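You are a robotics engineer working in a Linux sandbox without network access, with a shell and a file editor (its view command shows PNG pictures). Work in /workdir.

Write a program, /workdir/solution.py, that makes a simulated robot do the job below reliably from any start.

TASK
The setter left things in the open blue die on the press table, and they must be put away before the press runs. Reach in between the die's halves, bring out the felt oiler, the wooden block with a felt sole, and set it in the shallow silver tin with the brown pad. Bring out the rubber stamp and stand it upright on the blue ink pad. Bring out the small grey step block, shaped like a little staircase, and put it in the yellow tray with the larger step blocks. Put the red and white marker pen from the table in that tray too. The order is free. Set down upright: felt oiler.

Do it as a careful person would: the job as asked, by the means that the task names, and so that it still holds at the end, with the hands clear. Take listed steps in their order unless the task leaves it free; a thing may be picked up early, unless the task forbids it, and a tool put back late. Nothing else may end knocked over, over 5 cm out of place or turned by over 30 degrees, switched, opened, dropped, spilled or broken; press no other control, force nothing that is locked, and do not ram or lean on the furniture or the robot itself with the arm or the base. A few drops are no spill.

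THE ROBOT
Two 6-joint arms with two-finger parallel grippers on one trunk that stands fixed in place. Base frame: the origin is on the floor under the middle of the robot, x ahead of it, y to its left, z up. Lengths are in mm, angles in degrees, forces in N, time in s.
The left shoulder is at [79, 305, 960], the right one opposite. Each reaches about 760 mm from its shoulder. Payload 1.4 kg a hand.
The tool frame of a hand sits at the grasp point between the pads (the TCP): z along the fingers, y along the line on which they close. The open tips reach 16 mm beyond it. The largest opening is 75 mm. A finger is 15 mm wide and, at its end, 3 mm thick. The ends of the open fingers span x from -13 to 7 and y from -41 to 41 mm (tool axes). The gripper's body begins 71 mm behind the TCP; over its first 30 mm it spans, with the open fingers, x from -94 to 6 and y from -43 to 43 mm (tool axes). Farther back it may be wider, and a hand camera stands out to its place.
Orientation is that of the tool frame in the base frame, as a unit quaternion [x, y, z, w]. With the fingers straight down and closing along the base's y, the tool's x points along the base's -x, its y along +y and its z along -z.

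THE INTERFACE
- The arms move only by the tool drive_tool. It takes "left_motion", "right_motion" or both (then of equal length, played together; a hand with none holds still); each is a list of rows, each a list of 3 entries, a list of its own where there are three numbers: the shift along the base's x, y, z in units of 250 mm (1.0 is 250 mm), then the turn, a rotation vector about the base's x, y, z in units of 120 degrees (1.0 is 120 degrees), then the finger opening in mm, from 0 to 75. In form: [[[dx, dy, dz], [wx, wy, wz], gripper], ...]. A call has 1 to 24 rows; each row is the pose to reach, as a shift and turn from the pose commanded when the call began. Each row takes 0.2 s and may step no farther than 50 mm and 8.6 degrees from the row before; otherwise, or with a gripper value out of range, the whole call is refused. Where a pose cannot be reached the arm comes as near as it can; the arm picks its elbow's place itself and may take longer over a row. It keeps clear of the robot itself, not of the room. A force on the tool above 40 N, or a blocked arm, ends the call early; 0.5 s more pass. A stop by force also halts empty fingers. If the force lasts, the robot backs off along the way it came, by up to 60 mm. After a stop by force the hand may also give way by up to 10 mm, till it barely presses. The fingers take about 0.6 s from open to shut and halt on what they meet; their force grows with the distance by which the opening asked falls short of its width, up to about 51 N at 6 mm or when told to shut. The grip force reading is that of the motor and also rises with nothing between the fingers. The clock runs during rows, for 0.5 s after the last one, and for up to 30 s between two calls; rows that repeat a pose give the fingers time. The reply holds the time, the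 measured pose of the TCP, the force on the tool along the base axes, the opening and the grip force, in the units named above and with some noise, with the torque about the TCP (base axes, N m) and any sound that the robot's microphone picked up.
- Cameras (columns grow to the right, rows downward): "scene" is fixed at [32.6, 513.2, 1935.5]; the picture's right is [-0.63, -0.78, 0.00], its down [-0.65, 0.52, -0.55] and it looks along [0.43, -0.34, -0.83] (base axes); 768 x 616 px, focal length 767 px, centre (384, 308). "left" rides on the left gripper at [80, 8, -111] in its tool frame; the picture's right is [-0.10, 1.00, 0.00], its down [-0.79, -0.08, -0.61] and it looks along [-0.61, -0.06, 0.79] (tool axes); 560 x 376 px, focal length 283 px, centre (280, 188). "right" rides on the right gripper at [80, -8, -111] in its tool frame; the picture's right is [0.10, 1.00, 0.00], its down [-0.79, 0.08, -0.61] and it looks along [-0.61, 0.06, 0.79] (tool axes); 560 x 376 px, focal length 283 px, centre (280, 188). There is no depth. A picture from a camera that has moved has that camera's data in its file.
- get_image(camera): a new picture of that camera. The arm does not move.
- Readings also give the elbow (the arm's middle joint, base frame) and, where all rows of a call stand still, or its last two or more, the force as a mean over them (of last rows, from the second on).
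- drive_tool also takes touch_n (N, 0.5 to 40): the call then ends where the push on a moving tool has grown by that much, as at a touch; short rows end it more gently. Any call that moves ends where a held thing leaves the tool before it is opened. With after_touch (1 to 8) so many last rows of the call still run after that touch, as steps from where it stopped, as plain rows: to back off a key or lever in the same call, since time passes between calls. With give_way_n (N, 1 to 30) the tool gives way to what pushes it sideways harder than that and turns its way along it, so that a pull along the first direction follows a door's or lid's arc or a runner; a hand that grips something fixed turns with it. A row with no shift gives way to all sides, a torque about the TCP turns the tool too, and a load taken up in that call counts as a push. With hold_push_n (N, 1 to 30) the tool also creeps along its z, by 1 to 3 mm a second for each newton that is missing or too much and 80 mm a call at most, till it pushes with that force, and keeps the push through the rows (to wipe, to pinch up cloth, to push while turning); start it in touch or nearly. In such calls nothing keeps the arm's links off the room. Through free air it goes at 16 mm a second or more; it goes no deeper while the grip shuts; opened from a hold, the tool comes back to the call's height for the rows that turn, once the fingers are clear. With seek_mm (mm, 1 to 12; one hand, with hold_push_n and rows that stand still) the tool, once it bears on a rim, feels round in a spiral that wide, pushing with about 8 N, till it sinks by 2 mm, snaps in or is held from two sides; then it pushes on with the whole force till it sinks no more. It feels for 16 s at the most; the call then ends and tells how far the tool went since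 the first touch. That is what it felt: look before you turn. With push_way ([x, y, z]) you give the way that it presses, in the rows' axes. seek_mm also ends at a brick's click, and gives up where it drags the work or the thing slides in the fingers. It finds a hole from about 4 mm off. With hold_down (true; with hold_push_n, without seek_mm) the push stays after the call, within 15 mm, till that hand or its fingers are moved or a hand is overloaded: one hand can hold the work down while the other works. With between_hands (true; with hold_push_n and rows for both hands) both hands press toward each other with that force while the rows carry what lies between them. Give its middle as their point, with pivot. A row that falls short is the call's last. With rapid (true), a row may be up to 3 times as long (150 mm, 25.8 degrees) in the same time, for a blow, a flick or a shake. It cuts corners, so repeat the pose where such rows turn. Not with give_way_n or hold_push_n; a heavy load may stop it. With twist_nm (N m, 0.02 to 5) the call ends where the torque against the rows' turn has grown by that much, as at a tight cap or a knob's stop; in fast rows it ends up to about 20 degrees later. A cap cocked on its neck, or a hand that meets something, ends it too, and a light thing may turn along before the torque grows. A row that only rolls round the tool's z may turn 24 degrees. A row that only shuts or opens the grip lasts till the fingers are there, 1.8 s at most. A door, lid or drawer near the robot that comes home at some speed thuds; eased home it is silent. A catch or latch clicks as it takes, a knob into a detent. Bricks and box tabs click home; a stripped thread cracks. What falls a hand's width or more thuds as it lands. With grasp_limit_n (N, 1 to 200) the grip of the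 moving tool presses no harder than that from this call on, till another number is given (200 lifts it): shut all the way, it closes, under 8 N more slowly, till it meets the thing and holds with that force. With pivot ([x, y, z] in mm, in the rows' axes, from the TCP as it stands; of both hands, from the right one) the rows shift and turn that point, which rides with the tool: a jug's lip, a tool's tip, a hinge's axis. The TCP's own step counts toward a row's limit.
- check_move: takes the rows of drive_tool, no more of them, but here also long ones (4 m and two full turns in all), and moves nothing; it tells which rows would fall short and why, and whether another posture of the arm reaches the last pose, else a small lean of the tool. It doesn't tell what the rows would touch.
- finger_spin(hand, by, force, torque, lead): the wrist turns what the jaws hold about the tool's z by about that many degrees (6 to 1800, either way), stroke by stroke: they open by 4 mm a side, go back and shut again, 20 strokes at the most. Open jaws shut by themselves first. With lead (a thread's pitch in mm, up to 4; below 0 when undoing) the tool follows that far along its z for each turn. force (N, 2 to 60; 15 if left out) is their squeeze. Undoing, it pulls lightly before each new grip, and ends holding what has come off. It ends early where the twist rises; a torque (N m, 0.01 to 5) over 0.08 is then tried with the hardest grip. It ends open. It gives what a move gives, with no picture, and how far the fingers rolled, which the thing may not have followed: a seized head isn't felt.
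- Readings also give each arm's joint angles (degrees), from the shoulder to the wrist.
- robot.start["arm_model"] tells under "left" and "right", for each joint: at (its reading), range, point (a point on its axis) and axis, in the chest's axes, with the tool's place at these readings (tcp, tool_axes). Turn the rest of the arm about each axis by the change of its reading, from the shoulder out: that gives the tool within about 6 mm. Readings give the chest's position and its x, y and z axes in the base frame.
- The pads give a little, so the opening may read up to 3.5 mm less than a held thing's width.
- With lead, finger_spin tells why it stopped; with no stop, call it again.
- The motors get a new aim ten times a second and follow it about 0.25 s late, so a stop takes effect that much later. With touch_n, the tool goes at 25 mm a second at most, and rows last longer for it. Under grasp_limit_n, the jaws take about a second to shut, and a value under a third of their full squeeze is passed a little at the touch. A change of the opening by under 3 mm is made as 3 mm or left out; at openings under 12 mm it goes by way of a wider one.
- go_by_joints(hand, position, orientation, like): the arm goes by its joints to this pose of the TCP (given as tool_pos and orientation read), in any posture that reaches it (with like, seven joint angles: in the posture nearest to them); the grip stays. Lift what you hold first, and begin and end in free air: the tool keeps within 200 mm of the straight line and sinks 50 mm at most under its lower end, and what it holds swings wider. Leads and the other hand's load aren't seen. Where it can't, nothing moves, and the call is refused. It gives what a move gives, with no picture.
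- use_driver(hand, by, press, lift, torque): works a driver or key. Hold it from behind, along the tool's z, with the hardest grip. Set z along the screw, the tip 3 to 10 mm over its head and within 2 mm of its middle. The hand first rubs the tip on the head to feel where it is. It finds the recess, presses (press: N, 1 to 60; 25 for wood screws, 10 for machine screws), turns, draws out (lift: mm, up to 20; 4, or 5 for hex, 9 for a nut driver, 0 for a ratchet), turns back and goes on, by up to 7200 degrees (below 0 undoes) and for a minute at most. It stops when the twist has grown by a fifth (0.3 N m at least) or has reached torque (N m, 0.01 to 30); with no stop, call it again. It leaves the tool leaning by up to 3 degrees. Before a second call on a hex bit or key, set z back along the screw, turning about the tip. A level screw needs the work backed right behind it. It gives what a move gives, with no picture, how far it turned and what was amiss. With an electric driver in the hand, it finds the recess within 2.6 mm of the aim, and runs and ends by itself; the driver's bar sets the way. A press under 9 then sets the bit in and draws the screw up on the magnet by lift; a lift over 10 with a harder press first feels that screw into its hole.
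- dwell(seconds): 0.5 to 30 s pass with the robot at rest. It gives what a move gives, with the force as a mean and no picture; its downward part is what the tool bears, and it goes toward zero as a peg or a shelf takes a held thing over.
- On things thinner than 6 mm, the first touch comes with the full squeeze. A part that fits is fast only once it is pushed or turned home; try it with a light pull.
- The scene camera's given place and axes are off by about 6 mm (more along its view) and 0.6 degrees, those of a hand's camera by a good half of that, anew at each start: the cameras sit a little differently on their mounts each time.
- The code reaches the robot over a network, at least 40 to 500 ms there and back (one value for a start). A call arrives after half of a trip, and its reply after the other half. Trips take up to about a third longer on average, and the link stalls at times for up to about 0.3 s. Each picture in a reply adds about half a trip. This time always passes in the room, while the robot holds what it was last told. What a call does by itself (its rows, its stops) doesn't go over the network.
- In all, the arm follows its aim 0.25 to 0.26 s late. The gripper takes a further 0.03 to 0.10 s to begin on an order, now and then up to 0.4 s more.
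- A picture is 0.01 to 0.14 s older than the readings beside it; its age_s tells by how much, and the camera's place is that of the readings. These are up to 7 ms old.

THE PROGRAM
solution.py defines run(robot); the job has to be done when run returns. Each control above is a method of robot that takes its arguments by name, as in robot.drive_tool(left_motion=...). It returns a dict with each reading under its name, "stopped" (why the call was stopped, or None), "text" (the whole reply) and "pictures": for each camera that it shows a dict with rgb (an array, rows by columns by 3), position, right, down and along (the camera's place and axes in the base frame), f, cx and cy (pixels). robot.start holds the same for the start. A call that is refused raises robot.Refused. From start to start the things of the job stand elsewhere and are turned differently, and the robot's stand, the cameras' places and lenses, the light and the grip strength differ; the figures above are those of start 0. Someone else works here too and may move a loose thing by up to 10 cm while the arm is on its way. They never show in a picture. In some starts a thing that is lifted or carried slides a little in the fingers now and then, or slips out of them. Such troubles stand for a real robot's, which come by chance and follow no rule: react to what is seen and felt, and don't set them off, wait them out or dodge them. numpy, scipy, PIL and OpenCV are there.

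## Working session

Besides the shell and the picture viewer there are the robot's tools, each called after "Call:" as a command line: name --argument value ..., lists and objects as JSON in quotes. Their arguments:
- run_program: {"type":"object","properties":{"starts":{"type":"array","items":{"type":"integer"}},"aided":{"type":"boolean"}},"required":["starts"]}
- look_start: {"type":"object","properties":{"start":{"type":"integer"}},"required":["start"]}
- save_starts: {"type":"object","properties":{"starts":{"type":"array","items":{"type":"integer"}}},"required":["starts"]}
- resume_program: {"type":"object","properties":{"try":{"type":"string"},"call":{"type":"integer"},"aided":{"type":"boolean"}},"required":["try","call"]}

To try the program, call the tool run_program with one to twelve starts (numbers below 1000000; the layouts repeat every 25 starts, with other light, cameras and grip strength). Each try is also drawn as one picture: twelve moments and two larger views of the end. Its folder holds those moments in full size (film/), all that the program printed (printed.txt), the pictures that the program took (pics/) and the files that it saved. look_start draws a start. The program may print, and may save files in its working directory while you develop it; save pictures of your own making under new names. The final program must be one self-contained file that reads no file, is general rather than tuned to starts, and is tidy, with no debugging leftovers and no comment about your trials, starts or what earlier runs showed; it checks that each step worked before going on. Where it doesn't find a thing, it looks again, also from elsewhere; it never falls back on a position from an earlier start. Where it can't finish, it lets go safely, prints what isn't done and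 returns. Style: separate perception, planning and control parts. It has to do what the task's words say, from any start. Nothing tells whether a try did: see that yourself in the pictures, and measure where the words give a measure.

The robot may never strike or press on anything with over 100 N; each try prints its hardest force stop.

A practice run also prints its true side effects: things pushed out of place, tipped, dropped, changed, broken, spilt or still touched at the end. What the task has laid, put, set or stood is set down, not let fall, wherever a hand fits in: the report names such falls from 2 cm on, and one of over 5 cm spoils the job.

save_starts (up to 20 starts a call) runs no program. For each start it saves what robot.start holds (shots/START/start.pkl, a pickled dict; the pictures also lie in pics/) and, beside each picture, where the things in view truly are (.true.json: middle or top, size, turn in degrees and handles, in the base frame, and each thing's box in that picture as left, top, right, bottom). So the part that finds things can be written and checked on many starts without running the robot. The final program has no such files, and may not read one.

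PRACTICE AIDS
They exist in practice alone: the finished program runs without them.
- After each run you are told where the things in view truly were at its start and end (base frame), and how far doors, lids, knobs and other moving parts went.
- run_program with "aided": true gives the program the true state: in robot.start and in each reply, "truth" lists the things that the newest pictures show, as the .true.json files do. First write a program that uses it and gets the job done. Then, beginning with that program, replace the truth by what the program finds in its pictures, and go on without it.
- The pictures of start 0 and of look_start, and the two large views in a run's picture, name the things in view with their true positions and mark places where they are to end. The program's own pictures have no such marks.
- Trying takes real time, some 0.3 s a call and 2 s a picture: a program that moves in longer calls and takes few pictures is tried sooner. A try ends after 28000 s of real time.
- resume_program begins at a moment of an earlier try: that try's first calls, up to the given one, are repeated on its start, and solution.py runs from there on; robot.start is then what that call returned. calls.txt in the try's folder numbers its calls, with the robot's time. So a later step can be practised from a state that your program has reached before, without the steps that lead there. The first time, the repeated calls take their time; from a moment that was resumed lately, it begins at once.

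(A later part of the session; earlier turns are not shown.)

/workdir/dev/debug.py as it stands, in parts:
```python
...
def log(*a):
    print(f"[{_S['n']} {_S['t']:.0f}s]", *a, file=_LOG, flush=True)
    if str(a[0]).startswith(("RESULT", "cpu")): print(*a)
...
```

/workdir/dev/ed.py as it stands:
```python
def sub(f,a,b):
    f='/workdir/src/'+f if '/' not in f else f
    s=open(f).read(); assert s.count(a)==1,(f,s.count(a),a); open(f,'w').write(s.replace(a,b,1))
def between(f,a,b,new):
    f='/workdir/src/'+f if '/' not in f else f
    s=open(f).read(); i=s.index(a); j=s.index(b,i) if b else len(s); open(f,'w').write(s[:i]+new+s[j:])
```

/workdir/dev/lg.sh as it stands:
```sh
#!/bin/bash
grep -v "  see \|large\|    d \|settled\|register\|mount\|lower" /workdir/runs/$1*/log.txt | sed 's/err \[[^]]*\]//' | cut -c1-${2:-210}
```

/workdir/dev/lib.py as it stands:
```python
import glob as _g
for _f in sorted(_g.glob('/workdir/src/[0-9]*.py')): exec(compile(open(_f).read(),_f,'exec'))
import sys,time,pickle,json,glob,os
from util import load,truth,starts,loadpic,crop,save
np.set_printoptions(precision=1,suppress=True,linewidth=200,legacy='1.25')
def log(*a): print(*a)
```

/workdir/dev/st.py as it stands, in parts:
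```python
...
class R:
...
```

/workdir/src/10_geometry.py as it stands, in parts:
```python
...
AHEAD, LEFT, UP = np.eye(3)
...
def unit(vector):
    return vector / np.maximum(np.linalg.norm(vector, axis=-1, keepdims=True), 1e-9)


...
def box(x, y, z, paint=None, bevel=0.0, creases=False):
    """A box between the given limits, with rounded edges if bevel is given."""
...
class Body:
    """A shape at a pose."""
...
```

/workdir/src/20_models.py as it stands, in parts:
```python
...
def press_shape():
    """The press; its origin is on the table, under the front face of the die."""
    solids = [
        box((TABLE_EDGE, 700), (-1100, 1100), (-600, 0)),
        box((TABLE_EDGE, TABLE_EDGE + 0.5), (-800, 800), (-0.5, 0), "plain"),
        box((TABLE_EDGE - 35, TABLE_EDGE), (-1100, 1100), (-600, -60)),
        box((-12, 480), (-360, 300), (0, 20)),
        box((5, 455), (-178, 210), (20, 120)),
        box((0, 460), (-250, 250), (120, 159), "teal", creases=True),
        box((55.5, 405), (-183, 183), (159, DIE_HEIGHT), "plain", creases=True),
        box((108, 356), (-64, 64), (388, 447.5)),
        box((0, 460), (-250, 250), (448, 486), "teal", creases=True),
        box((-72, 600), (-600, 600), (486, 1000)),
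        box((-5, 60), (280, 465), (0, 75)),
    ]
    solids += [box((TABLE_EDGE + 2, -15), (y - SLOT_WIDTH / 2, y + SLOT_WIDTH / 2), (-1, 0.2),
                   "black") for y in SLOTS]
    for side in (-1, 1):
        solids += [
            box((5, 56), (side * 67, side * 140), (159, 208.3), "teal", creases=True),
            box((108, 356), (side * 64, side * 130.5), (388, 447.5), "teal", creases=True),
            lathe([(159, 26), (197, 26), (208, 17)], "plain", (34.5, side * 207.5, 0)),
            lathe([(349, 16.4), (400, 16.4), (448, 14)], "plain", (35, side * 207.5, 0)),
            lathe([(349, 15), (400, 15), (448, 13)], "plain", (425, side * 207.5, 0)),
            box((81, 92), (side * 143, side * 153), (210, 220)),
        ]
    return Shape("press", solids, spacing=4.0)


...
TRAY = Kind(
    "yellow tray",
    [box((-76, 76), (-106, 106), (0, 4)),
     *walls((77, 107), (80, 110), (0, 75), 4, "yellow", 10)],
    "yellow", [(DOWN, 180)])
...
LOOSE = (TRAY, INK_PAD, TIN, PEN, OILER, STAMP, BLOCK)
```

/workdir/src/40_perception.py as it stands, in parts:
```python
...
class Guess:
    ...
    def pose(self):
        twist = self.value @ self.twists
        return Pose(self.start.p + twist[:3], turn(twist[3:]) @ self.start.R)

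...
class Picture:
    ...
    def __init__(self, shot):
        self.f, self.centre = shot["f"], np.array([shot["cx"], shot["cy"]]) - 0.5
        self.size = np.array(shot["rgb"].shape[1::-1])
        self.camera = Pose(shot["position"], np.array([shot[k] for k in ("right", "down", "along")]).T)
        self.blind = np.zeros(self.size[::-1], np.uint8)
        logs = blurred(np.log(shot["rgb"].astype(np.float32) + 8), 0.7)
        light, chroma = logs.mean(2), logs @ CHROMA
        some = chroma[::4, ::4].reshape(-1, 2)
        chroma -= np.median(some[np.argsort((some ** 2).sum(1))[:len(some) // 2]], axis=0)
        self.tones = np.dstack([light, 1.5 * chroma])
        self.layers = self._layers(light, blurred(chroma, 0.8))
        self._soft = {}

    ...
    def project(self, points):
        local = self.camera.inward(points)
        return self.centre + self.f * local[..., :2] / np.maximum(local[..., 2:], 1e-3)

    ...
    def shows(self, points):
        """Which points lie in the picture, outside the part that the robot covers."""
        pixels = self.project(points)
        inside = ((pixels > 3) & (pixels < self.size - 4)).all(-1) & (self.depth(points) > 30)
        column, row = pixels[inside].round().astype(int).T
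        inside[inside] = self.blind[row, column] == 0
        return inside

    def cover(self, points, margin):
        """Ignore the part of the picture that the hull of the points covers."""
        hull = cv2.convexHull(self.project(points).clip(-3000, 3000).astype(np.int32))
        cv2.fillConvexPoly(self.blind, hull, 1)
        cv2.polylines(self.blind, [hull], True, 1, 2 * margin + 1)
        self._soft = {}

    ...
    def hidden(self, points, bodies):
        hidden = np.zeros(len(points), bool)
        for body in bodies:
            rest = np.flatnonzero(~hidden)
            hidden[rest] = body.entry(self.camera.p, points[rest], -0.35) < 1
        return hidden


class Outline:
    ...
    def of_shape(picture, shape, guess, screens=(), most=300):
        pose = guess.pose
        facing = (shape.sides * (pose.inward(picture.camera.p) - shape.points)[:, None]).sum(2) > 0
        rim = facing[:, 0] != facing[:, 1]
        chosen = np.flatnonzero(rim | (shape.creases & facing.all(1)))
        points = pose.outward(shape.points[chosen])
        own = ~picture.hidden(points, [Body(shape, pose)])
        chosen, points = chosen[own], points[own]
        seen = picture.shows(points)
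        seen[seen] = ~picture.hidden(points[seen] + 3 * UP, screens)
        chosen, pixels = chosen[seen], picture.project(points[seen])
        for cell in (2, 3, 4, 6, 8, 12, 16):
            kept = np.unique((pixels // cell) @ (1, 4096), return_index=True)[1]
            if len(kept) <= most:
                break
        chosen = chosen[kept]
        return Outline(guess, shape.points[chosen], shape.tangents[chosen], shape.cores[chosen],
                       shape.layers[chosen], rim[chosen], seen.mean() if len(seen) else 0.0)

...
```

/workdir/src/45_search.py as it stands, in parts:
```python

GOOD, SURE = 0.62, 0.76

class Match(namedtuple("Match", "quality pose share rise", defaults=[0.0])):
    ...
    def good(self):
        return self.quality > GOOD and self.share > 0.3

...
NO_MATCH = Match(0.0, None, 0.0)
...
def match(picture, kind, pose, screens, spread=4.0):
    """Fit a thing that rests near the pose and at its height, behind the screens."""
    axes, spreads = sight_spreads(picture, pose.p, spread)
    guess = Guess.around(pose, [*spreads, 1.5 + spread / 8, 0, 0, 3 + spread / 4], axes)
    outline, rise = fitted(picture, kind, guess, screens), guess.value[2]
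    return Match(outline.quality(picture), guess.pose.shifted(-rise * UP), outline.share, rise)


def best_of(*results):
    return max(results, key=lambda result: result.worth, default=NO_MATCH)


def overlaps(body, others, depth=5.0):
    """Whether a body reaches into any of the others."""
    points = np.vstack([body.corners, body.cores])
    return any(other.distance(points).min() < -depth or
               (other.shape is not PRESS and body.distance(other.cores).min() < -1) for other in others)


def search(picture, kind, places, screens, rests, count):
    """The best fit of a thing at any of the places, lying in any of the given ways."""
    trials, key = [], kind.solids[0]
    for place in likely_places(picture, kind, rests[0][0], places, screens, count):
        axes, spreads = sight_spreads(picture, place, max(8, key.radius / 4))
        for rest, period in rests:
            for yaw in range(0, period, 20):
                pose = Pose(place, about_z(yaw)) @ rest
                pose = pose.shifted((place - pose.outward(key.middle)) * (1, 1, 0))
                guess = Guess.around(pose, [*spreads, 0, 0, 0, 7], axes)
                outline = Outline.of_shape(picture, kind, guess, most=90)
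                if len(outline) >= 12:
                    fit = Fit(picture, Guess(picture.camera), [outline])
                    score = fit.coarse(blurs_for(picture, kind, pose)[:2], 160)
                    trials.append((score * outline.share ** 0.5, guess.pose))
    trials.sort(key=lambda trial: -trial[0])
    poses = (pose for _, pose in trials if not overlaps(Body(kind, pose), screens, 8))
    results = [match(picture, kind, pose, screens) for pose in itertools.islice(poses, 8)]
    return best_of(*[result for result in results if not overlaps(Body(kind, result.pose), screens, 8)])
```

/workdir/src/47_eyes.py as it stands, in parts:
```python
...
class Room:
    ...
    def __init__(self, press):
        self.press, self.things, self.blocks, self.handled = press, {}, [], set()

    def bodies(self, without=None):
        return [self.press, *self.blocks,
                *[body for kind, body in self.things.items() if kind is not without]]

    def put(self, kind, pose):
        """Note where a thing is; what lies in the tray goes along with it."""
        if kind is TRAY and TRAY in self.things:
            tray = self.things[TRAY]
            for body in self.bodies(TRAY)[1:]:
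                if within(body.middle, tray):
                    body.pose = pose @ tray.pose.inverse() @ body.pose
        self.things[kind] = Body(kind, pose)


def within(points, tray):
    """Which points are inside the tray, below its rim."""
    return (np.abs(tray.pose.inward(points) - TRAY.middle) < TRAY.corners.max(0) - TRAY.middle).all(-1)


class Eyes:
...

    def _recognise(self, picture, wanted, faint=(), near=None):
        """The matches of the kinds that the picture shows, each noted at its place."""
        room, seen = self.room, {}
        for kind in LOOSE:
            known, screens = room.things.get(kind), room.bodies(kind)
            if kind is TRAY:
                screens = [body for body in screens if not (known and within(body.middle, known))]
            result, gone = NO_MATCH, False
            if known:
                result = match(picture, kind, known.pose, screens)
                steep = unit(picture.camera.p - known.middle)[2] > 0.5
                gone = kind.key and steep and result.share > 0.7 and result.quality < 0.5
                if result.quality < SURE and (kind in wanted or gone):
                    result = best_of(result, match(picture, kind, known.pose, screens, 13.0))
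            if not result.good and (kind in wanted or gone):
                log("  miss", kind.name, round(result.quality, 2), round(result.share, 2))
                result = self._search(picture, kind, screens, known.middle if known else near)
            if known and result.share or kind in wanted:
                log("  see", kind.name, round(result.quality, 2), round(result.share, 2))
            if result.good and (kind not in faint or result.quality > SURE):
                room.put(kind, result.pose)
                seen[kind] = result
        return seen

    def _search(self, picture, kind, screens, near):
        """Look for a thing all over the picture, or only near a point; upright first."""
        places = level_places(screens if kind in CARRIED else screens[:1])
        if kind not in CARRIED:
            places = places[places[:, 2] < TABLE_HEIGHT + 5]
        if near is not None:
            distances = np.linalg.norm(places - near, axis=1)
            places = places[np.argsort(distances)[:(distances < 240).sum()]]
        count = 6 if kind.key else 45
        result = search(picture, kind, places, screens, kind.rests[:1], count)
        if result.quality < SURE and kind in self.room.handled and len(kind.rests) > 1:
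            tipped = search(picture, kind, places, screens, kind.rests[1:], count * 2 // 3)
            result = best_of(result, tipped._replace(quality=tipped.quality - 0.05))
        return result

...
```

View /workdir/dev/a.png

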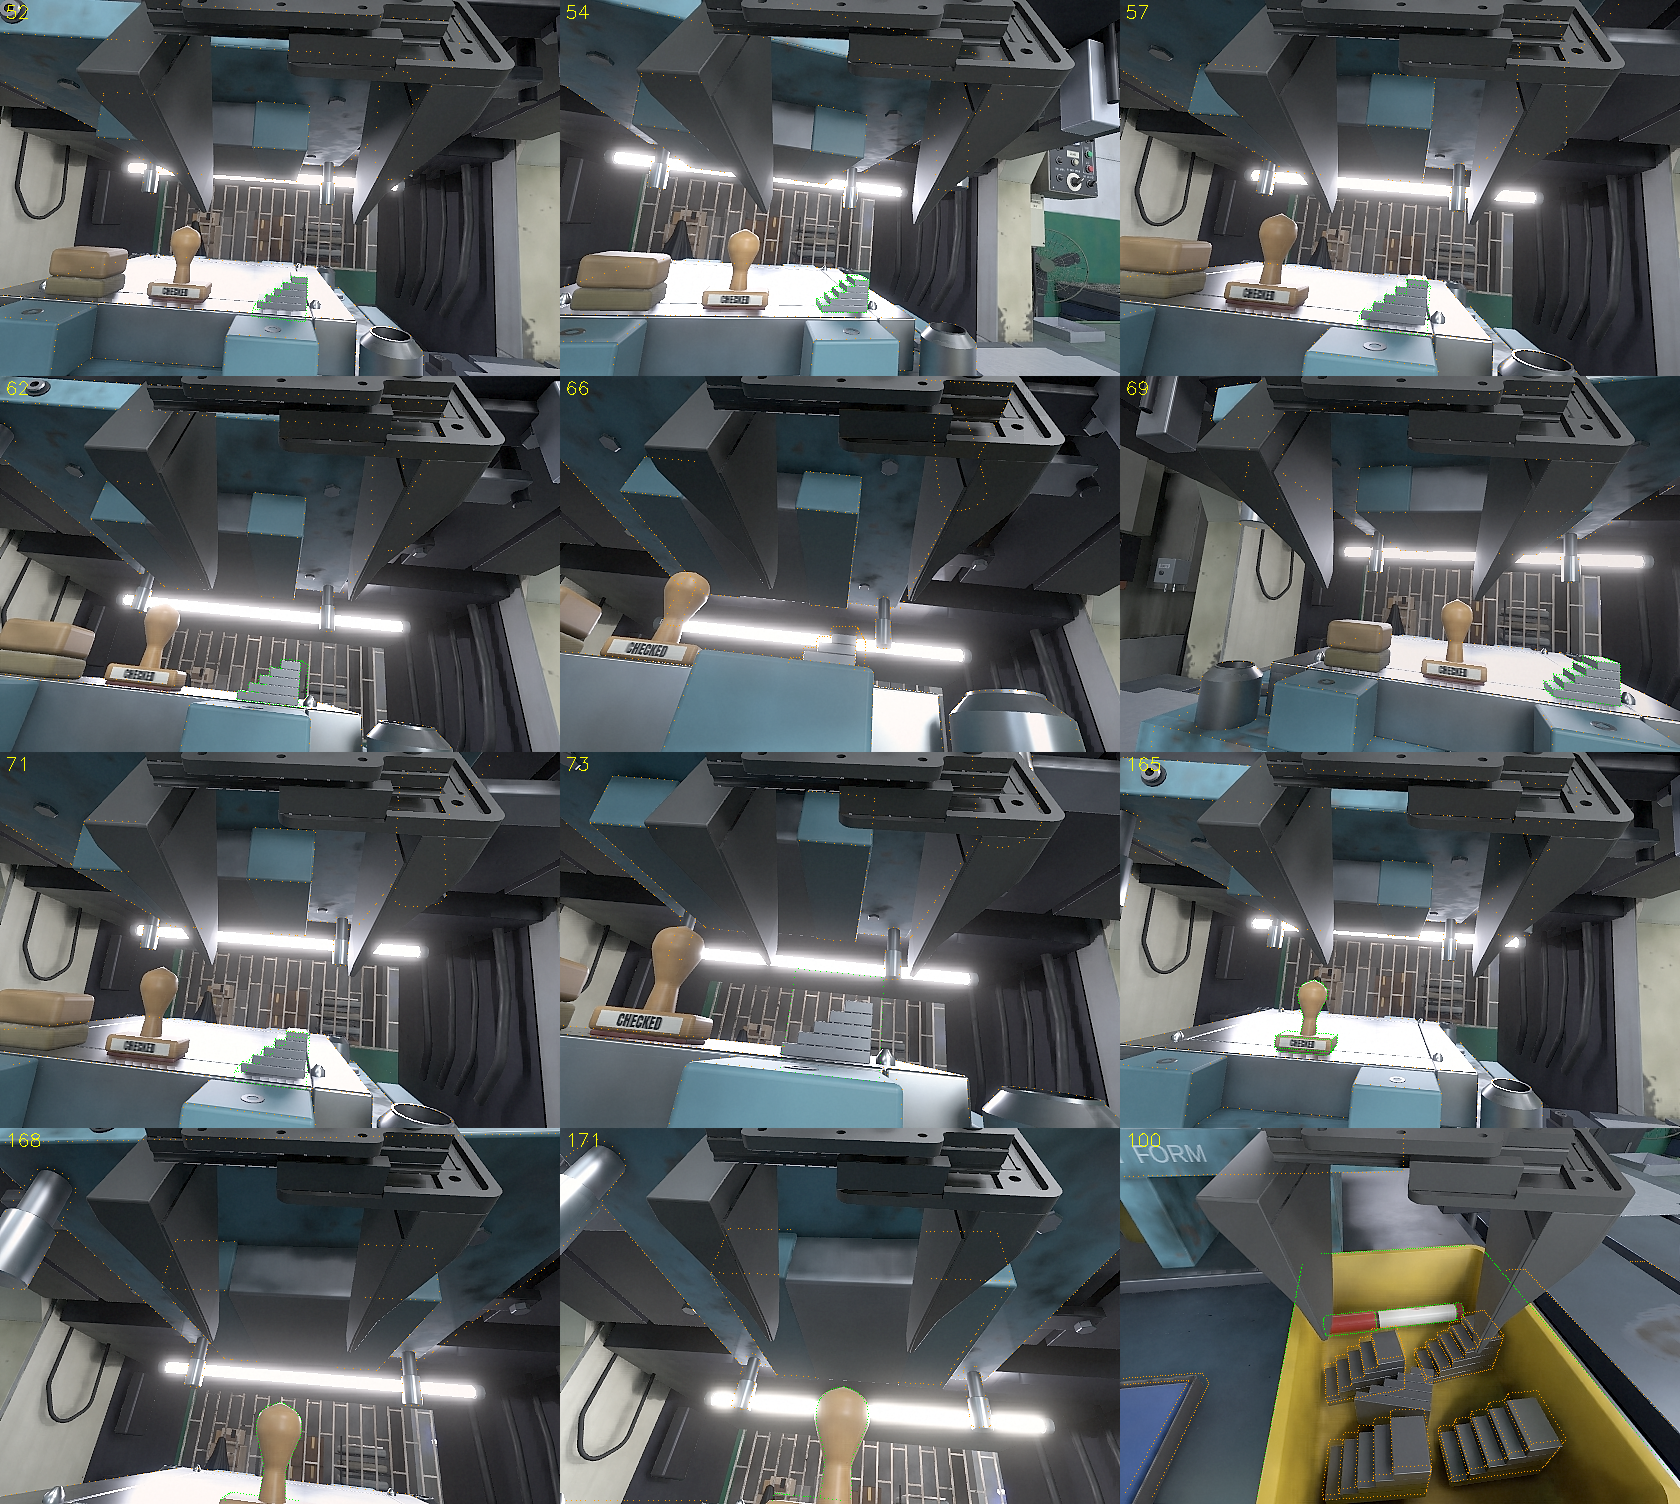

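```bash
cd /workdir/dev; for s in 0 7; do ./lg.sh 013_start$s 190 | grep -v "view" ; echo; done
```

```text
[10 19s]   miss yellow tray 0.0 0.0
[10 19s]   miss ink pad 0.0 0.0
[10 19s]   miss oil tin 0.0 0.0
[10 19s]   miss marker pen 0.0 0.0
[10 19s]   miss felt oiler 0.0 0.0
[10 19s]   miss rubber stamp 0.0 0.0
[10 19s] PLAN marker pen 0 left 27.7 [450.9  54.8 907.1] [-12.4  41.5  62.6  55.5 104.5  88.6] [ 34.2  30.6  76.8  56.   83.  -56.5]
[23 61s]   grip marker pen tool [580.  410.9 924.8] true (array([578., 415., 909.]), -79.0, 0) force [4.2 1.  9. ]
[24 63s]   gap 15.7 18
[28 70s]   placing 10 18.2 [450.9  54.8 907.1] 0 [ 35.5  30.1  79.2  55.3  82.9 -55. ]
[33 90s]   grip 0.88 0.95 1 [-1.2 -0.7  6.6] [-0.5 -1.1  0.5]
[33 90s]   placing 10 20.8 [444.1  48.  907.1] 0 [ 36.9  30.8  76.3  58.4  83.9 -53.4]
[39 106s]   release marker pen tool [438.2  54.7 924.8] true (array([444.,  53., 915.]), 91.0, 32) force [ 1.3 -1.   1.3]
[44 112s] RESULT marker pen True
[46 119s]   miss small step block 0.0 0.0
[49 130s] PLAN small step block 0 left 44.3 [510.9  57.6 917.3] [ 15.9  46.5  44.5   5.3 105.4   1.7] [31.8 35.8 71.6 39.7 99.2 13.9]
[60 151s]   grip small step block tool [ 737.6  161.7 1133.4] true (array([ 740.,  170., 1127.]), -90.0, 0) force [-3.2 -0.4  0.3]
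[61 153s]   gap 33.7 34
[67 163s]   placing 10 27.4 [510.9  57.6 917.3] 0 [31.8 35.7 71.8 39.4 99.4 13.6]
[71 174s]   grip 0.63 0.87 9 [-11.2  -0.2 -23.4] [ 0.1 66.  -0.1]
[71 174s]   placing 10 41.3 [513.6  55.8 931.7] 4 [ 33.   38.5  69.6  40.1 108.2  26.6]
[77 189s]   release small step block tool [532.9  47.1 933. ] true (array([529.,  57., 928.]), -90.0, 47) force [-1.1  1.4  1.4]
[81 195s] RESULT small step block True
[81 195s] PLAN felt oiler 1 left 37.5 [405.7 703.8 900. ] [-8.3 43.6 48.5  3.  81.4 -0.8] [-63.3  31.7 120.7 -54.8  41.5  -5.7]
[90 215s]   grip felt oiler tool [ 745.3  383.3 1139.3] true (array([ 737.,  380., 1133.]), -90.0, 0) force [-3.2 -0.2  1. ]
[91 216s]   gap 59.2 60
[94 222s]   placing 0 15.8 [405.7 703.8 900. ] 0 [-63.4  31.5 120.4 -53.6  41.3  -6.2]
[98 234s]   grip 0.73 0.88 9 [ 0.4  0.2 -1.1] [0.6 0.7 0.5]
[99 234s]   placing 0 17.0 [405.7 703.8 900. ] 0 [-63.1  31.6 121.  -55.5  42.2  -4.8]
[103 244s]   release felt oiler tool [407.1 706.7 932.4] true (array([402., 697., 925.]), -75.0, 3) force [-1.3 -1.6  4.7]
[104 246s]   ! None None ["left hand out of reach, approached as far as the arm can: row 1 (row 1: the arm can't take that pose from this posture; short by 0.0 mm and 4.0 degrees)"]
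[106 250s] PLAN felt oiler 0 left 8.1 [445.3 454.7 911.5] [-53.8  39.9  65.6  46.1  68.7 -33.9] [-25.    9.7 106.9  31.1  75.8 -21.2]
[112 261s]   grip felt oiler tool [414.3 698.9 931.1] true (array([404., 697., 923.]), -80.0, 0) force [-0.2  0.9  1.1]
[113 263s]   gap 59.5 60
[116 269s]   placing 0 4.3 [445.3 454.7 911.5] 0 [-25.8  10.2 106.6  31.3  74.5 -21.6]
[118 274s]   grip 0.92 0.99 1 [ 0.2 -0.6 -0.5] [ 0.3 -0.6  0.3]
[118 274s]   placing 0 4.9 [445.8 450.9 911.5] 0 [-25.1  10.5 106.4  31.5  75.5 -20.6]
[124 284s]   release felt oiler tool [449.1 451.7 937. ] true (array([441., 449., 935.]), -90.0, 0) force [0.  0.6 8.2]
[128 290s] RESULT felt oiler True
[130 296s]   miss rubber stamp 0.0 0.0
[130 296s] SETBACK no grip brings the rubber stamp to the ink pad
[132 301s]   miss rubber stamp 0.0 0.0
[132 301s] SETBACK no grip brings the rubber stamp to the ink pad
[134 306s]   miss rubber stamp 0.0 0.0
[134 306s] PLAN rubber stamp 1 left 38.4 [405.7 703.8 900. ] [ 2.2 40.  52.1 -2.1 91.  -0. ] [-64.1  30.1 120.9 -61.   40.4  -0. ]
[146 327s]   grip rubber stamp tool [ 753.1  279.6 1170.2] true (array([ 740.,  280., 1149.]), -90.0, 0) force [-8.   0.2 -3.3]
[147 329s]   gap 28.3 32
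[150 335s]   placing 0 17.5 [405.7 703.8 900. ] 0 [-63.9  29.8 120.4 -60.2  40.5  -0.1]
[154 347s]   grip 0.83 0.94 1 [ 3.2  0.4 -6.7] [ 1.  -0.1  0.7]
[155 347s]   placing 0 17.3 [405.7 703.8 900. ] 0 [-62.9  29.6 119.5 -58.9  42.4   0.4]
[162 361s]   release rubber stamp tool [413.4 708.  965.9] true (array([403., 699., 940.]), -76.0, 1) force [-0.5  0.7  4.1]
[163 363s]   ! None None ["left hand out of reach, approached as far as the arm can: row 1 (row 1: the arm can't take that pose from this posture; short by 0.0 mm and 3.0 degrees)"]
[165 367s] PLAN rubber stamp 0 left 5.0 [389.5 276.9 914. ] [-52.4  36.8  64.5  46.   77.1 -19.1] [ 12.9  -5.  113.6  46.5 115.5  42.8]
[172 380s]   grip rubber stamp tool [412.9 702.1 959.1] true (array([404., 700., 939.]), -77.0, 0) force [0.1 0.8 1.7]
[173 382s]   gap 28.7 32
[176 387s]   placing 0 3.5 [389.5 276.9 914. ] 0 [ 12.8  -5.  114.2  46.4 115.4  43.1]
[179 396s]   grip 0.85 0.93 1 [-0.6 -0.4  2.4] [-0.2  1.4  0. ]
[179 396s]   placing 0 4.2 [391.6 279.3 914. ] 0 [ 13.2  -6.3 115.7  44.9 116.2  42.5]
[184 405s]   release rubber stamp tool [391.8 278.1 969.1] true (array([389., 276., 953.]), -70.0, 3) force [ 0.4 -0.5  5.8]
[188 411s] RESULT rubber stamp True
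[190 417s] cpu 87.866124669 real 671.5174717903137

[10 20s]   miss yellow tray 0.0 0.0
[10 20s]   miss ink pad 0.0 0.0
[10 20s]   miss oil tin 0.0 0.0
[10 20s]   miss marker pen 0.0 0.0
[10 20s]   miss felt oiler 0.0 0.0
[10 20s]   miss rubber stamp 0.0 0.0
[10 20s] PLAN marker pen 0 right 25.8 [ 449.5 -453.6  906. ] [ 5.8 40.  65.6 50.9 98.1 72.5] [-22.6  22.   89.4  53.6  99.9  66.9]
[25 67s]   grip marker pen tool [ 584.9 -237.5  918.1] true (array([ 584., -230.,  909.]), 114.0, 0) force [2.7 0.6 6.4]
[26 70s]   gap 15.6 18
[30 77s]   placing 10 21.0 [ 453.5 -453.5  906. ] 0 [-21.9  22.4  90.6  51.8  99.8  67.3]
[32 86s]   grip 0.82 0.73 1 [-3.9  0.8  6.9] [ 0.6 -1.6  0.1]
[32 86s]   placing 10 40.1 [ 535.8 -460.4  906. ] 0 [-20.6  30.5  80.3  44.9  95.   69.5]
[34 94s]   grip 0.92 0.76 1 [-2.1  0.2  2.7] [ 0.1 -0.9 -0.3]
[34 94s]   miss yellow tray 0.87 0.17
[37 104s]   grip 0.84 0.95 1 [ 0.5  0.2 -0.7] [-0.1  0.  -0.4]
[37 104s]   miss yellow tray 0.0 0.0
[37 104s]   placing 10 28.2 [ 538.5 -449.8  906. ] 0 [-19.2  28.7  82.4  44.9  94.5  70.9]
[46 132s]   release marker pen tool [ 536.2 -440.3  919.8] true (array([ 539., -447.,  914.]), 91.0, 2) force [-1.7  0.4  1.3]
[50 138s] RESULT marker pen True
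[52 145s]   miss small step block 0.0 0.0
[54 156s] PLAN small step block 0 right 40.3 [ 427.4 -443.6  917.3] [-3.7 40.3 55.8 -0.  85.5 -0.5] [-23.3   7.5 111.2  27.7  84.6  -8.1]
[57 160s]   miss small step block 0.6 0.89
[57 160s] SETBACK the small step block lies otherwise than was planned for
[59 173s] PLAN small step block 0 right 34.7 [ 428.1 -441.1  920.8] [ -3.   29.   84.8 -29.8  88.3   0.2] [-22.7  22.8  88.3  53.9  95.7  20.2]
[66 181s]   miss small step block 0.58 0.4
[66 181s] SETBACK the small step block lies otherwise than was planned for
[67 189s] SETBACK no grip brings the small step block to the yellow tray
[69 193s]   miss small step block 0.0 0.0
[69 193s] PLAN small step block 0 right 41.2 [ 427.4 -443.6  917.3] [-4.  39.7 56.3  0.  84.6 -0.6] [-23.6   6.4 112.   28.   84.4  -8.3]
[71 206s]   miss small step block 0.6 0.9
[80 231s]   grip small step block tool [ 738.4 -335.9 1132.1] true (array([ 740., -330., 1127.]), -90.0, 0) force [-11.4  -1.1  -3.2]
[81 233s]   gap 42.0 34
[85 240s]   placing 10 28.6 [ 428.7 -441.6  920. ] 0 [-23.4  23.5  86.   56.9  94.4  19.9]
[89 253s]   grip 0.62 0.99 9 [-12.6  -2.8   5.9] [ -1.9 -24.3  -0.6]
[89 253s]   placing 10 27.0 [ 426.2 -436.8  920. ] 0 [-21.4  24.   84.9  57.1  87.7  -7.1]
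[91 261s]   grip 0.88 0.99 1 [-3.5 -3.5  3.2] [-0.9 -0.3 -0.2]
[91 261s]   placing 10 42.3 [ 435.9 -430.7  920.8] -8 [-19.1  27.4  79.6  61.1  89.3  -5.3]
[96 275s]   release small step block tool [ 452.1 -439.4  943.7] true (array([ 441., -430.,  941.]), -104.0, 71) force [ 0.9 -0.1 10.4]
[100 280s] RESULT small step block True
[102 286s]   miss felt oiler 0.0 0.0
[102 286s] SETBACK no grip brings the felt oiler to the oil tin
[104 291s]   miss felt oiler 0.0 0.0
[104 291s] PLAN felt oiler 1 right 46.5 [398.  198.1 900. ] [ 20.1  47.2  46.1  -3.3 107.   -0. ] [ 70.5  49.2  93.  -52.2 144.7  -0. ]
[113 309s]   grip felt oiler tool [ 742.8 -117.9 1141.6] true (array([ 737., -120., 1133.]), -90.0, 0) force [ 2.3  1.6 -1.2]
[114 311s]   gap 59.3 60
[117 317s]   placing 0 21.4 [398.  198.1 900. ] 4 [ 70.5  46.2  93.1 -43.1 144.6   5.2]
[122 329s]   grip 0.67 0.99 9 [-2.8  0.4  3.5] [0.3 1.2 0.2]
[123 329s]   placing 0 23.0 [398.  198.1 900. ] 4 [ 70.9  46.9  94.5 -47.2 144.8   3.3]
[127 340s]   release felt oiler tool [395.  198.1 934.5] true (array([395., 201., 925.]), -75.0, 4) force [-2.4 -3.9  5.3]
[130 345s] PLAN felt oiler 0 left 8.0 [425.4 -44.5 911.5] [ 20.8   4.3 113.2  37.5 107.3  32.7] [ 41.2  35.7  68.3  48.2  78.  -21.7]
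[140 375s]   grip felt oiler tool [396.3 197.3 930.7] true (array([395., 201., 923.]), -75.0, 0) force [-0.2 -1.5  1.4]
[141 377s]   gap 59.5 60
[144 383s]   placing 0 4.0 [420.5 -45.3 911.5] 0 [ 40.8  36.2  67.5  49.   78.6 -20.7]
[147 391s]   grip 0.87 1.0 1 [-0.5 -0.6  0.9] [-0.  -0.4 -0.8]
[147 391s]   placing 0 4.6 [421.5 -48.4 911.5] 0 [ 40.8  36.2  67.3  49.7  78.6 -21.6]
[155 405s]   release felt oiler tool [422.8 -49.7 942.2] true (array([419., -46., 936.]), -156.0, 1) force [ 2.8 -1.2  6.5]
[160 411s] RESULT felt oiler True
[165 430s]   miss rubber stamp 0.0 0.0
[165 430s] PLAN rubber stamp 1 right 34.2 [399.9  48.1 900. ] [ 9.2 43.6 41.3 10.1 95.6  0.5] [ 56.1  15.9 137.  -57.4 115.2   2.4]
[181 457s]   grip rubber stamp tool [ 759.  -216.9 1166.1] true (array([ 740., -220., 1149.]), -90.0, 0) force [ 6.1 -0.1  1.4]
[182 460s]   gap 25.0 32
[182 460s] SETBACK the right arm cannot reach that far
[183 462s]   placing 0 31.6 [ 405.  -341.9  900. ] 0 [ 14.7 -17.5 166.9 -55.8 134.1   3. ]
[187 471s]   grip 0.77 0.87 1 [-2.8 -0.3 -9.1] [-0.8 -5.8  0.8]
[188 471s]   placing 0 33.2 [ 404.8 -326.9  900. ] 0 [ 15.3 -15.3 159.2 -42.1 134.9   8. ]
[193 483s]   release rubber stamp tool [ 422.  -332.8  975.9] true (array([ 412., -324.,  941.]), -120.0, 6) force [-0.5  0.4  4.3]
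[196 489s] PLAN rubber stamp 0 right 5.9 [ 442.2 -244.6  914. ] [ -5.1  10.6  97.6  63.2  71.9 -64.1] [10.  13.5 91.7 54.8 89.1 -2.6]
[199 497s] SETBACK the rubber stamp lies otherwise than was planned for
[200 500s] PLAN rubber stamp 0 right 7.2 [ 439.3 -244.5  914. ] [ -5.2  11.3  96.5  65.   71.3 -68.7] [10.9 13.1 92.  55.5 95.  14. ]
[204 506s]   grip rubber stamp tool [ 411.2 -326.6  957.1] true (array([ 404., -324.,  939.]), -115.0, 0) force [ 3.6 -0.7  1.8]
[205 509s]   gap 29.0 32
[207 513s]   placing 0 1.9 [ 438.4 -244.6  914. ] 0 [10.8 12.9 92.9 54.6 94.4 12.8]
[210 521s]   grip 0.84 0.92 1 [-3.2  0.5  4.1] [0.5 2.5 0.9]
[210 521s]   placing 0 3.2 [ 442.  -246.3  914. ] 0 [10.5  9.6 96.8 51.2 93.3  8.7]
[214 530s]   release rubber stamp tool [ 437.9 -246.7  968.5] true (array([ 433., -243.,  953.]), 179.0, 1) force [1.2 0.9 3.8]
[218 535s] RESULT rubber stamp True
[220 542s] cpu 139.20872940499999 real 838.3520302772522
```

```bash
cd /workdir/dev; export OMP_NUM_THREADS=1 OPENBLAS_NUM_THREADS=1; cat > /tmp/e.py <<'EOF'
from ed import *
sub('40_perception.py','''    def cover(self, points, margin):''','''    def glares(self, points):
        """Which points lie in a part of the picture that is washed out."""
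        column, row = self.project(points).round().clip(0, self.size - 1).astype(int).T
        return self.tones[row, column, 0] > 5.35

    def cover(self, points, margin):''')
sub('40_perception.py','''        seen = picture.shows(points)
        seen[seen] = ~picture.hidden(points[seen] + 3 * UP, screens)
''','''        tops = (facing & (shape.sides @ pose.R[2] > 0.9)).any(1)
        seen = picture.shows(points) & ~((rim & tops)[chosen] & picture.glares(points))
        seen[seen] = ~picture.hidden(points[seen] + 3 * UP, screens)
''')
sub('20_models.py','box((108, 356), (-64, 64), (388, 447.5)),','box((108, 356), (-64, 64), (388, 447.5), "plain", creases=True),')
EOF
python /tmp/e.py; (timeout 500 python rp.py 13:0 > o1.txt 2>&1 &) ; timeout 500 python rp.py 13:7 2>&1 | cut -c1-220 | grep "block\|stamp"; sleep 3; cat o1.txt | cut -c1-220| grep "block\|stamp"
```

```text
52 r ['0.81'] ['small step block 0.0 0.0'] block 0.68/1.0 -25,2,-5°
54 r ['0.72'] [] block 0.78/1.0 5,-1,1°
57 r ['0.72'] [] block 0.68/1.0 -16,0,3°
62 r ['0.77'] ['small step block 0.56 0.72'] block 0.79/1.0 -10,-4,-15°
66 r ['0.77'] ['small step block 0.37 0.39'] MISSED small step block
69 r ['0.73'] [] block 0.83/1.0 2,-0,0°
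71 r ['0.73'] [] block 0.68/1.0 -23,0,1°
73 r ['0.81'] ['small step block 0.61 0.79'] block 0.73/1.0 -63,-5,-88°
100 r ['0.86'] ['small step block 0.0 0.0'] tray 0.98/0.4 5,-4,1° | pen 0.91/0.9 2,-2,2° | MISSED small step block
165 r ['0.82'] ['rubber stamp 0.0 0.0'] stamp 0.81/1.0 -1,2,2°
168 r ['0.49'] [] stamp 0.77/0.5 4,2,3°
171 r ['0.46'] [] stamp 0.83/0.4 13,1,4°
199 r ['0.87'] ['rubber stamp 0.0 0.0'] pad 0.76/1.0 0,-2,0° | tin 0.65/0.4 -4,-3,-0° | stamp 0.62/1.0 1,-5,1°
202 r ['0.87'] [] tray 0.92/0.3 20,-0,1° | pad 0.85/0.8 -2,-3,0° | tin 0.68/0.4 -7,-4,3° | oiler 0.91/0.5 -6,-1,0° | stamp 0.84/0.6 1,-5,2°
218 r ['0.88'] [] tray 0.93/0.5 7,-4,1° | pad 0.63/0.8 -4,-3,-1° | tin 0.88/0.4 -6,-4,2° | pen 0.90/0.6 -1,-1,1° | oiler 0.85/0.6 -3,-1,2° | block 0.65/0.3 20,-12,8°
small step block 10 missed 2 median [18.2  1.4  3.8] p90 [36.   7.1 37.2] max [62.6 11.8 88.5]
rubber stamp 5 missed 0 median [1.  1.8 1.7] p90 [9.5 4.8 3.3] max [13.4  4.9  3.6]
46 l ['0.74'] ['small step block 0.0 0.0'] oiler 0.89/1.0 2,-1,3° | MISSED small step block
49 l ['0.75'] ['small step block 0.0 0.0'] oiler 0.93/1.0 4,-1,1° | block 0.77/1.0 1,-3,0°
51 l ['0.75'] [] block 0.74/1.0 1,-2,-0°
53 l ['0.7'] [] block 0.77/1.0 -0,-2,-1°
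81 l ['0.65'] [] tray 0.95/0.5 -4,1,-1° | block 0.65/0.6 -1,0,1°
130 l ['0.8'] ['rubber stamp 0.0 0.0'] stamp 0.77/1.0 3,-1,-2°
132 l ['0.76'] [] stamp 0.77/1.0 3,-1,-1°
134 l ['0.75'] [] stamp 0.78/1.0 2,-1,-1°
136 l ['0.44'] [] stamp 0.80/0.3 2,-4,-2°
139 l ['0.55'] [] stamp 0.78/0.6 8,-1,2°
167 l ['0.73'] ['rubber stamp 0.0 0.0'] stamp 0.90/0.6 1,-1,-1°
169 l ['0.8'] [] stamp 0.85/1.0 0,-1,-0°
188 l ['0.81'] ['rubber stamp 0.0 0.0'] pad 0.65/0.9 -5,2,-1° | tin 0.84/0.7 -1,1,-1° | oiler 0.88/0.8 1,4,-1° | stamp 0.82/1.0 -0,2,-3°
small step block 4 missed 1 median [0.7 2.  0.2] p90 [1.3 3.1 0.9] max [1.4 3.4 1.1]
rubber stamp 8 missed 0 median [1.9 1.  1.5] p90 [4.3 3.  2.3] max [8.1 4.5 3.4]Traceback (most recent call last):
  File "/tmp/e.py", line 1, in <module>
    from ed import *
ModuleNotFoundError: No module named 'ed'
```

```bash
cd /workdir/dev; export OMP_NUM_THREADS=1 OPENBLAS_NUM_THREADS=1; python - < /tmp/e.py; (timeout 500 python rp.py 13:0 > o1.txt 2>&1 &) ; timeout 500 python rp.py 13:7 2>&1 | cut -c1-220 | grep "block\|stamp"; sleep 3; cat o1.txt | cut -c1-220| grep "block\|stamp"
```

```text
52 r ['0.8'] ['small step block 0.0 0.0'] block 0.84/0.6 4,-1,-6°
54 r ['0.72'] [] block 0.84/0.9 6,-1,1°
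57 r ['0.71'] [] block 0.86/0.6 10,1,1°
62 r ['0.76'] ['small step block 0.61 0.79'] block 0.75/1.0 -19,-1,6°
66 r ['0.79'] [] block 0.65/0.4 0,1,2°
69 r ['0.73'] [] block 0.86/0.9 1,0,0°
71 r ['0.73'] [] block 0.82/0.6 3,1,0°
73 r ['0.81'] [] block 0.82/1.0 1,0,1°
100 r ['0.87'] ['small step block 0.0 0.0'] tray 0.98/0.4 4,-4,1° | pen 0.89/0.5 7,-5,2° | MISSED small step block
165 r ['0.81'] ['rubber stamp 0.0 0.0'] stamp 0.90/0.9 3,3,2°
168 r ['0.47'] [] stamp 0.86/0.4 3,2,4°
171 r ['0.47'] [] stamp 0.80/0.4 2,2,4°
199 r ['0.87'] ['rubber stamp 0.0 0.0'] tray 0.90/0.3 16,0,1° | pad 0.74/1.0 0,-3,-1° | tin 0.69/0.4 -4,-3,-0° | stamp 0.86/0.6 1,-5,1°
202 r ['0.87'] [] tray 0.98/0.3 6,-0,1° | pad 0.82/0.8 -3,-4,-2° | oiler 0.92/0.5 -6,-1,2° | stamp 0.85/0.6 1,-5,2°
218 r ['0.89'] ['small step block 0.61 0.27'] tray 0.93/0.5 6,-2,0° | pad 0.64/0.8 -1,-4,1° | tin 0.88/0.4 -4,-3,-1° | pen 0.90/0.3 5,-6,1° | oiler 0.86/0.6 -3,-2,2° | MISSED small step block
small step block 10 missed 2 median [3.6 0.8 1.1] p90 [12.7  1.2  5.8] max [19.1  1.3  6.2]
rubber stamp 5 missed 0 median [2.  2.8 2. ] p90 [2.8 4.7 4. ] max [2.9 4.8 4.2]
46 l ['0.73'] ['small step block 0.0 0.0'] oiler 0.86/1.0 9,3,-2° | block 0.79/0.9 2,-2,-2°
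49 l ['0.75'] [] oiler 0.89/1.0 13,1,-3° | block 0.77/1.0 3,-4,-1°
51 l ['0.73'] [] block 0.77/0.8 1,-2,-0°
53 l ['0.68'] [] block 0.78/1.0 -0,-2,-1°
81 l ['0.69'] [] tray 0.95/0.5 -5,1,-0° | block 0.66/0.6 -1,0,1°
130 l ['0.78'] ['rubber stamp 0.0 0.0'] stamp 0.86/0.8 3,-1,1°
132 l ['0.74'] [] stamp 0.84/0.8 3,-1,-1°
134 l ['0.76'] [] stamp 0.86/0.8 2,-1,-1°
136 l ['0.43'] ['rubber stamp 0.86 0.27'] stamp 0.87/0.3 1,-5,-4°
139 l ['0.56'] [] stamp 0.78/0.6 8,-1,-2°
167 l ['0.73'] ['rubber stamp 0.0 0.0'] stamp 0.90/0.6 0,-1,-1°
169 l ['0.81'] [] stamp 0.85/1.0 -0,-1,-0°
188 l ['0.79'] ['rubber stamp 0.0 0.0'] tin 0.85/0.7 -1,1,-1° | oiler 0.88/0.8 1,4,-1° | stamp 0.83/1.0 -1,2,1°
small step block 4 missed 0 median [1.5 2.1 0.8] p90 [2.5 3.3 1.6] max [2.8 3.7 1.8]
rubber stamp 8 missed 0 median [1.8 1.  1.1] p90 [4.4 2.6 2.6] max [7.8 4.5 4. ]
```

```bash
cd /workdir/dev; export OMP_NUM_THREADS=1 OPENBLAS_NUM_THREADS=1; python - <<'EOF'
from ed import *
sub('40_perception.py','(shape.sides @ pose.R[2] > 0.9)).any(1)','(shape.sides @ pose.R[2] > 0.999)).any(1)')
sub('40_perception.py','return self.tones[row, column, 0] > 5.35','return self.glare[row, column]')
sub('40_perception.py','''        self.tones = np.dstack([light, 1.5 * chroma])
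''','''        self.tones = np.dstack([light, 1.5 * chroma])
        self.glare = cv2.erode(light, np.ones((2, 2), np.uint8)) > 5.3
''')
between('47_eyes.py','    def _recognise(','    def _search(','''    def _recognise(self, picture, wanted, faint=(), near=None):
        """The matches of the kinds that the picture shows, each noted at its place.

        A thing that is plainly no longer at its place, and is found nowhere else, is forgotten.
        """
        room, seen = self.room, {}
        for kind in LOOSE:
            known, screens = room.things.get(kind), room.bodies(kind)
            if kind is TRAY:
                screens = [body for body in screens if not (known and within(body.middle, known))]
            result, missed = NO_MATCH, kind in wanted
            if known:
                result = match(picture, kind, known.pose, screens)
                result = result._replace(quality=result.quality + EXPECTED)
                steep = unit(picture.camera.p - known.middle)[2] > 0.5
                gone = kind.key and steep and result.share > 0.7 and result.quality < 0.55
                missed = gone or (missed and result.share > 0.3)
                if missed and result.quality < SURE:
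                    result = best_of(result, match(picture, kind, known.pose, screens, 13.0))
            if missed and not result.good:
                log("  miss", kind.name, round(result.quality, 2), round(result.share, 2))
                result = self._search(picture, kind, screens, known.middle if known else near)
            if known and result.share or kind in wanted:
                log("  see", kind.name, round(result.quality, 2), round(result.share, 2))
            if result.good and (kind not in faint or result.quality > SURE):
                room.put(kind, result.pose)
                seen[kind] = result
            elif missed and kind not in faint:
                room.forget(kind)
        return seen

''')
sub('47_eyes.py','''        self.press, self.things, self.blocks, self.handled = press, {}, [], set()
''','''        self.press, self.things, self.blocks = press, {}, []
        self.handled, self.last_places = set(), {}
''')
sub('47_eyes.py','''        self.things[kind] = Body(kind, pose)
''','''        self.things[kind] = Body(kind, pose)

    def forget(self, kind):
        if kind in self.things:
            self.last_places[kind] = self.things.pop(kind).middle
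''')
sub('45_search.py','GOOD, SURE = 0.62, 0.76','GOOD, SURE, EXPECTED = 0.62, 0.76, 0.06')
sub('45_search.py','return self.quality > GOOD and self.share > 0.3','return (self.quality > GOOD and self.share > 0.3) or (self.quality > 0.88 and self.share > 0.15)')
sub('45_search.py','''    return best_of(*[result for result in results if not overlaps(Body(kind, result.pose), screens, 8)])''','''    return best_of(*[result for result in results if result.share > (0.3 if kind.key else 0.5)
                     and not overlaps(Body(kind, result.pose), screens, 8)])''')
EOF
(timeout 500 python rp.py 13:0 > o1.txt 2>&1 &) ; timeout 500 python rp.py 13:7 2>&1 | cut -c1-220 ; sleep 3; cat o1.txt | cut -c1-220
```

```text
13 r ['0.71'] [] tray 0.98/0.2 7,0,-4° | pen 1.01/0.8 -2,-2,-0°
15 r ['0.73'] [] tray 0.99/0.3 7,-3,-1° | pad 0.76/0.3 -3,-3,0° | pen 1.01/0.9 -6,0,0°
32 r [] ['0.88 0.76 1 [-1.3  0.   1.8] [ 0.1 -0.7 -0.2]'] tray 1.01/0.5 -10,2,1°
34 r ['0.58'] ['0.92 0.95 1 [-0.4  0.3  0.5] [ 0.1 -0.2 -0.3]'] tray 0.98/0.2 -4,-4,1°
37 r ['0.87'] ['0.85 0.94 1 [ 0.  0. -0.] [-0.1  0.   0. ]'] tray 0.99/0.5 -2,-3,1°
50 r ['0.61'] ['marker pen 0.0 0.0'] tray 1.03/0.4 2,1,1° | pen 0.82/0.7 1,-38,2°
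52 r ['0.76'] ['small step block 0.0 0.0'] block 0.85/0.5 -2,-0,-4°
54 r ['0.72'] [] block 0.89/1.0 1,0,0°
57 r ['0.73'] [] block 0.79/0.7 2,0,1°
62 r ['0.78'] ['small step block 0.54 0.82'] block 0.80/1.0 -10,-4,-15°
66 r ['0.78'] ['small step block 0.53 0.39'] MISSED small step block
69 r ['0.72'] ['small step block 0.0 0.0'] block 0.88/0.9 4,-0,0°
71 r ['0.71'] [] block 0.88/0.7 4,1,1°
73 r ['0.8'] [] block 0.88/1.0 1,-0,0°
89 r ['0.9'] ['0.62 0.99 9 [-12.6  -2.8   5.9] [ -1.9 -24.3  -0.6]'] tray 1.04/0.5 -2,-4,1° | pen 0.74/0.3 -3,-45,1°
91 r ['0.92'] ['0.88 1.0 1 [-0.  -0.2  0. ] [-0.1  0.1 -0.3]'] tray 1.02/0.5 4,-4,2°
100 r ['0.88'] ['small step block 0.0 0.0'] tray 1.03/0.4 4,-4,1° | pen 0.95/0.4 8,-5,2° | MISSED small step block
102 r ['0.71'] ['felt oiler 0.0 0.0'] oiler 0.90/1.0 2,2,8°
104 r ['0.7'] [] oiler 0.95/1.0 -0,2,3°
106 r ['0.72'] [] oiler 0.95/1.0 3,3,4°
108 r ['0.71'] [] oiler 0.87/0.6 -1,1,1°
122 r ['0.75'] ['0.67 0.99 9 [ 0.   0.2 -0. ] [-0.2 -0.3 -0. ]'] 
135 l ['0.88'] ['felt oiler 0.0 0.0'] tin 0.97/0.4 -6,-3,1° | oiler 0.92/1.0 -7,-5,1°
137 l ['0.86'] [] oiler 0.99/1.0 -7,-5,1°
147 l ['0.91'] ['0.87 1.0 1 [-0.  -0.1  0. ] [ 0.2 -0.1 -0. ]'] tray 0.99/0.4 8,-3,8° | tin 0.99/0.5 -5,-7,1°
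160 l ['0.92'] ['felt oiler 0.0 0.0'] tray 1.01/0.6 15,-17,1° | pad 0.67/0.8 -1,-11,1° | tin 0.82/0.9 -5,-6,1° | oiler 0.89/1.0 -4,-8,2°
165 r ['0.82'] ['rubber stamp 0.0 0.0'] stamp 0.89/0.9 3,3,2°
168 r ['0.46'] [] stamp 0.94/0.4 4,2,4°
171 r ['0.46'] [] stamp 0.87/0.5 3,1,4°
187 r ['0.83'] ['0.73 0.83 9 [ 0.1 -0.1 -0.8] [-0.3 -0.  -0. ]'] 
199 r ['0.88'] ['rubber stamp 0.0 0.0'] tray 1.03/0.3 6,0,1° | pad 0.84/1.0 0,-2,0° | tin 0.74/0.4 -4,-3,0° | stamp 0.88/0.6 1,-5,1°
202 r ['0.86'] [] tray 1.04/0.3 6,-0,1° | pad 0.92/0.8 -1,-3,1° | tin 0.74/0.4 -7,-4,3° | pen 0.94/0.2 1,-2,-3° | oiler 0.94/0.5 -6,-1,1° | stamp 0.91/0.6 1,-5,2°
210 r ['0.67'] ['0.82 0.92 1 [-0.2  0.1  0.6] [-0.2 -0.1  0.2]'] tray 1.00/0.4 7,-3,1° | pad 0.89/0.5 -1,-6,1° | tin 0.94/0.4 -5,-5,2° | pen 1.02/0.5 6,-6,1°
218 r ['0.88'] [] tray 0.99/0.5 7,-4,1° | pad 0.68/0.8 -5,-3,-1° | tin 0.92/0.4 -6,-4,2° | pen 0.97/0.4 6,-8,1° | oiler 0.91/0.6 -3,-2,2° | MISSED small step block
marker pen 3 missed 0 median [2.4 2.3 0.3] p90 [ 5.2 30.8  1.9] max [ 5.9 37.9  2.3]
small step block 10 missed 3 median [1.8 0.3 0.7] p90 [6.1 2.1 8.5] max [ 9.6  3.8 15. ]
felt oiler 7 missed 0 median [3.3 2.7 1.9] p90 [7.  6.3 5.2] max [7.1 7.9 7.5]
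rubber stamp 5 missed 0 median [2.6 2.7 1.9] p90 [3.6 4.7 3.9] max [4.2 4.8 4.1]
14 l ['0.78'] [] pad 1.00/0.2 -3,-1,-1° | tin 1.03/0.6 -2,1,-0° | pen 1.02/1.0 0,-1,-0°
17 l ['0.75'] [] tin 0.93/0.9 -1,0,-0° | pen 1.02/1.0 0,-0,-0°
33 l [] ['0.89 0.92 1 [-0.2  0.   0.4] [-0.2 -0.2  0. ]'] tray 1.02/0.5 -12,-4,0°
44 l ['0.87'] ['marker pen 0.0 0.0'] tray 1.02/0.6 -4,-5,-1° | pen 0.91/0.8 -5,-2,-1°
46 l ['0.75'] ['small step block 0.0 0.0'] oiler 0.91/1.0 12,4,-4° | block 0.81/0.9 3,-2,-1°
49 l ['0.75'] [] oiler 0.96/1.0 8,1,-1° | block 0.84/1.0 3,-4,-1°
51 l ['0.71'] [] block 0.83/0.9 1,-2,-0°
53 l ['0.7'] [] block 0.83/1.0 -0,-2,-1°
71 l ['0.88'] ['0.67 0.77 9 [-1.1 -0.2  2. ] [-0.   0.8 -0. ]'] tray 0.81/0.4 -1,-2,-1°
81 l ['0.67'] [] tray 1.02/0.5 -5,1,-0° | block 0.70/0.6 -1,0,1°
84 l ['0.57'] [] oiler 0.93/0.9 6,-1,-0°
87 l ['0.71'] [] oiler 0.79/1.0 1,1,-0°
98 l ['0.63'] ['0.7 0.93 9 [ 0.1  0.1 -0.2] [0.5 0.2 0.5]'] 
108 l ['0.88'] ['felt oiler 0.0 0.0'] oiler 0.91/1.0 3,1,-1°
110 l ['0.91'] [] oiler 0.96/1.0 4,1,-1°
118 l ['0.89'] ['0.93 0.99 1 [ 0.  -0.1 -0. ] [ 0.2 -0.   0.2]'] tin 1.03/0.6 1,-1,-0°
128 l ['0.84'] ['felt oiler 0.0 0.0'] pad 0.89/0.5 1,0,-0° | tin 0.80/1.0 -0,-0,-0° | oiler 0.90/1.0 3,-0,-0°
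130 l ['0.78'] ['rubber stamp 0.0 0.0'] stamp 0.86/0.8 3,-1,1°
132 l ['0.75'] [] stamp 0.91/0.8 3,-1,-1°
134 l ['0.76'] [] stamp 0.88/0.9 2,-1,-1°
136 l ['0.44'] [] stamp 0.92/0.3 2,-4,-2°
139 l ['0.54'] [] stamp 0.84/0.6 7,-1,2°
154 l ['0.59'] ['0.83 0.93 1 [ 0.   0.2 -0.4] [1.  0.4 0.2]'] 
167 l ['0.71'] ['rubber stamp 0.0 0.0'] stamp 0.90/0.6 0,-1,-1°
169 l ['0.81'] [] stamp 0.90/1.0 0,-1,-0°
179 l ['0.81'] ['0.86 0.92 1 [ 0. -0. -0.] [-0.   0.2  0. ]'] pad 0.92/0.5 -1,3,-1° | tin 0.92/0.6 -1,0,-1° | oiler 0.95/1.0 1,4,-1°
188 l ['0.8'] ['rubber stamp 0.0 0.0'] tray 0.90/0.2 -0,2,-0° | pad 0.64/0.9 -5,2,-1° | tin 0.90/0.7 -1,1,-1° | oiler 0.94/0.7 1,4,-1° | stamp 0.83/1.0 -1,2,-3°
marker pen 3 missed 0 median [0.4 0.7 0.4] p90 [4.4 2.1 0.6] max [5.4 2.4 0.6]
small step block 4 missed 0 median [2.  2.1 1. ] p90 [3.1 3.3 1.4] max [3.2 3.8 1.4]
felt oiler 5 missed 0 median [3.3 0.7 0.4] p90 [5.  0.9 1. ] max [6.  0.9 1.1]
rubber stamp 8 missed 0 median [1.8 1.  1.2] p90 [4.2 2.4 2.4] max [7.5 4.4 3. ]
```

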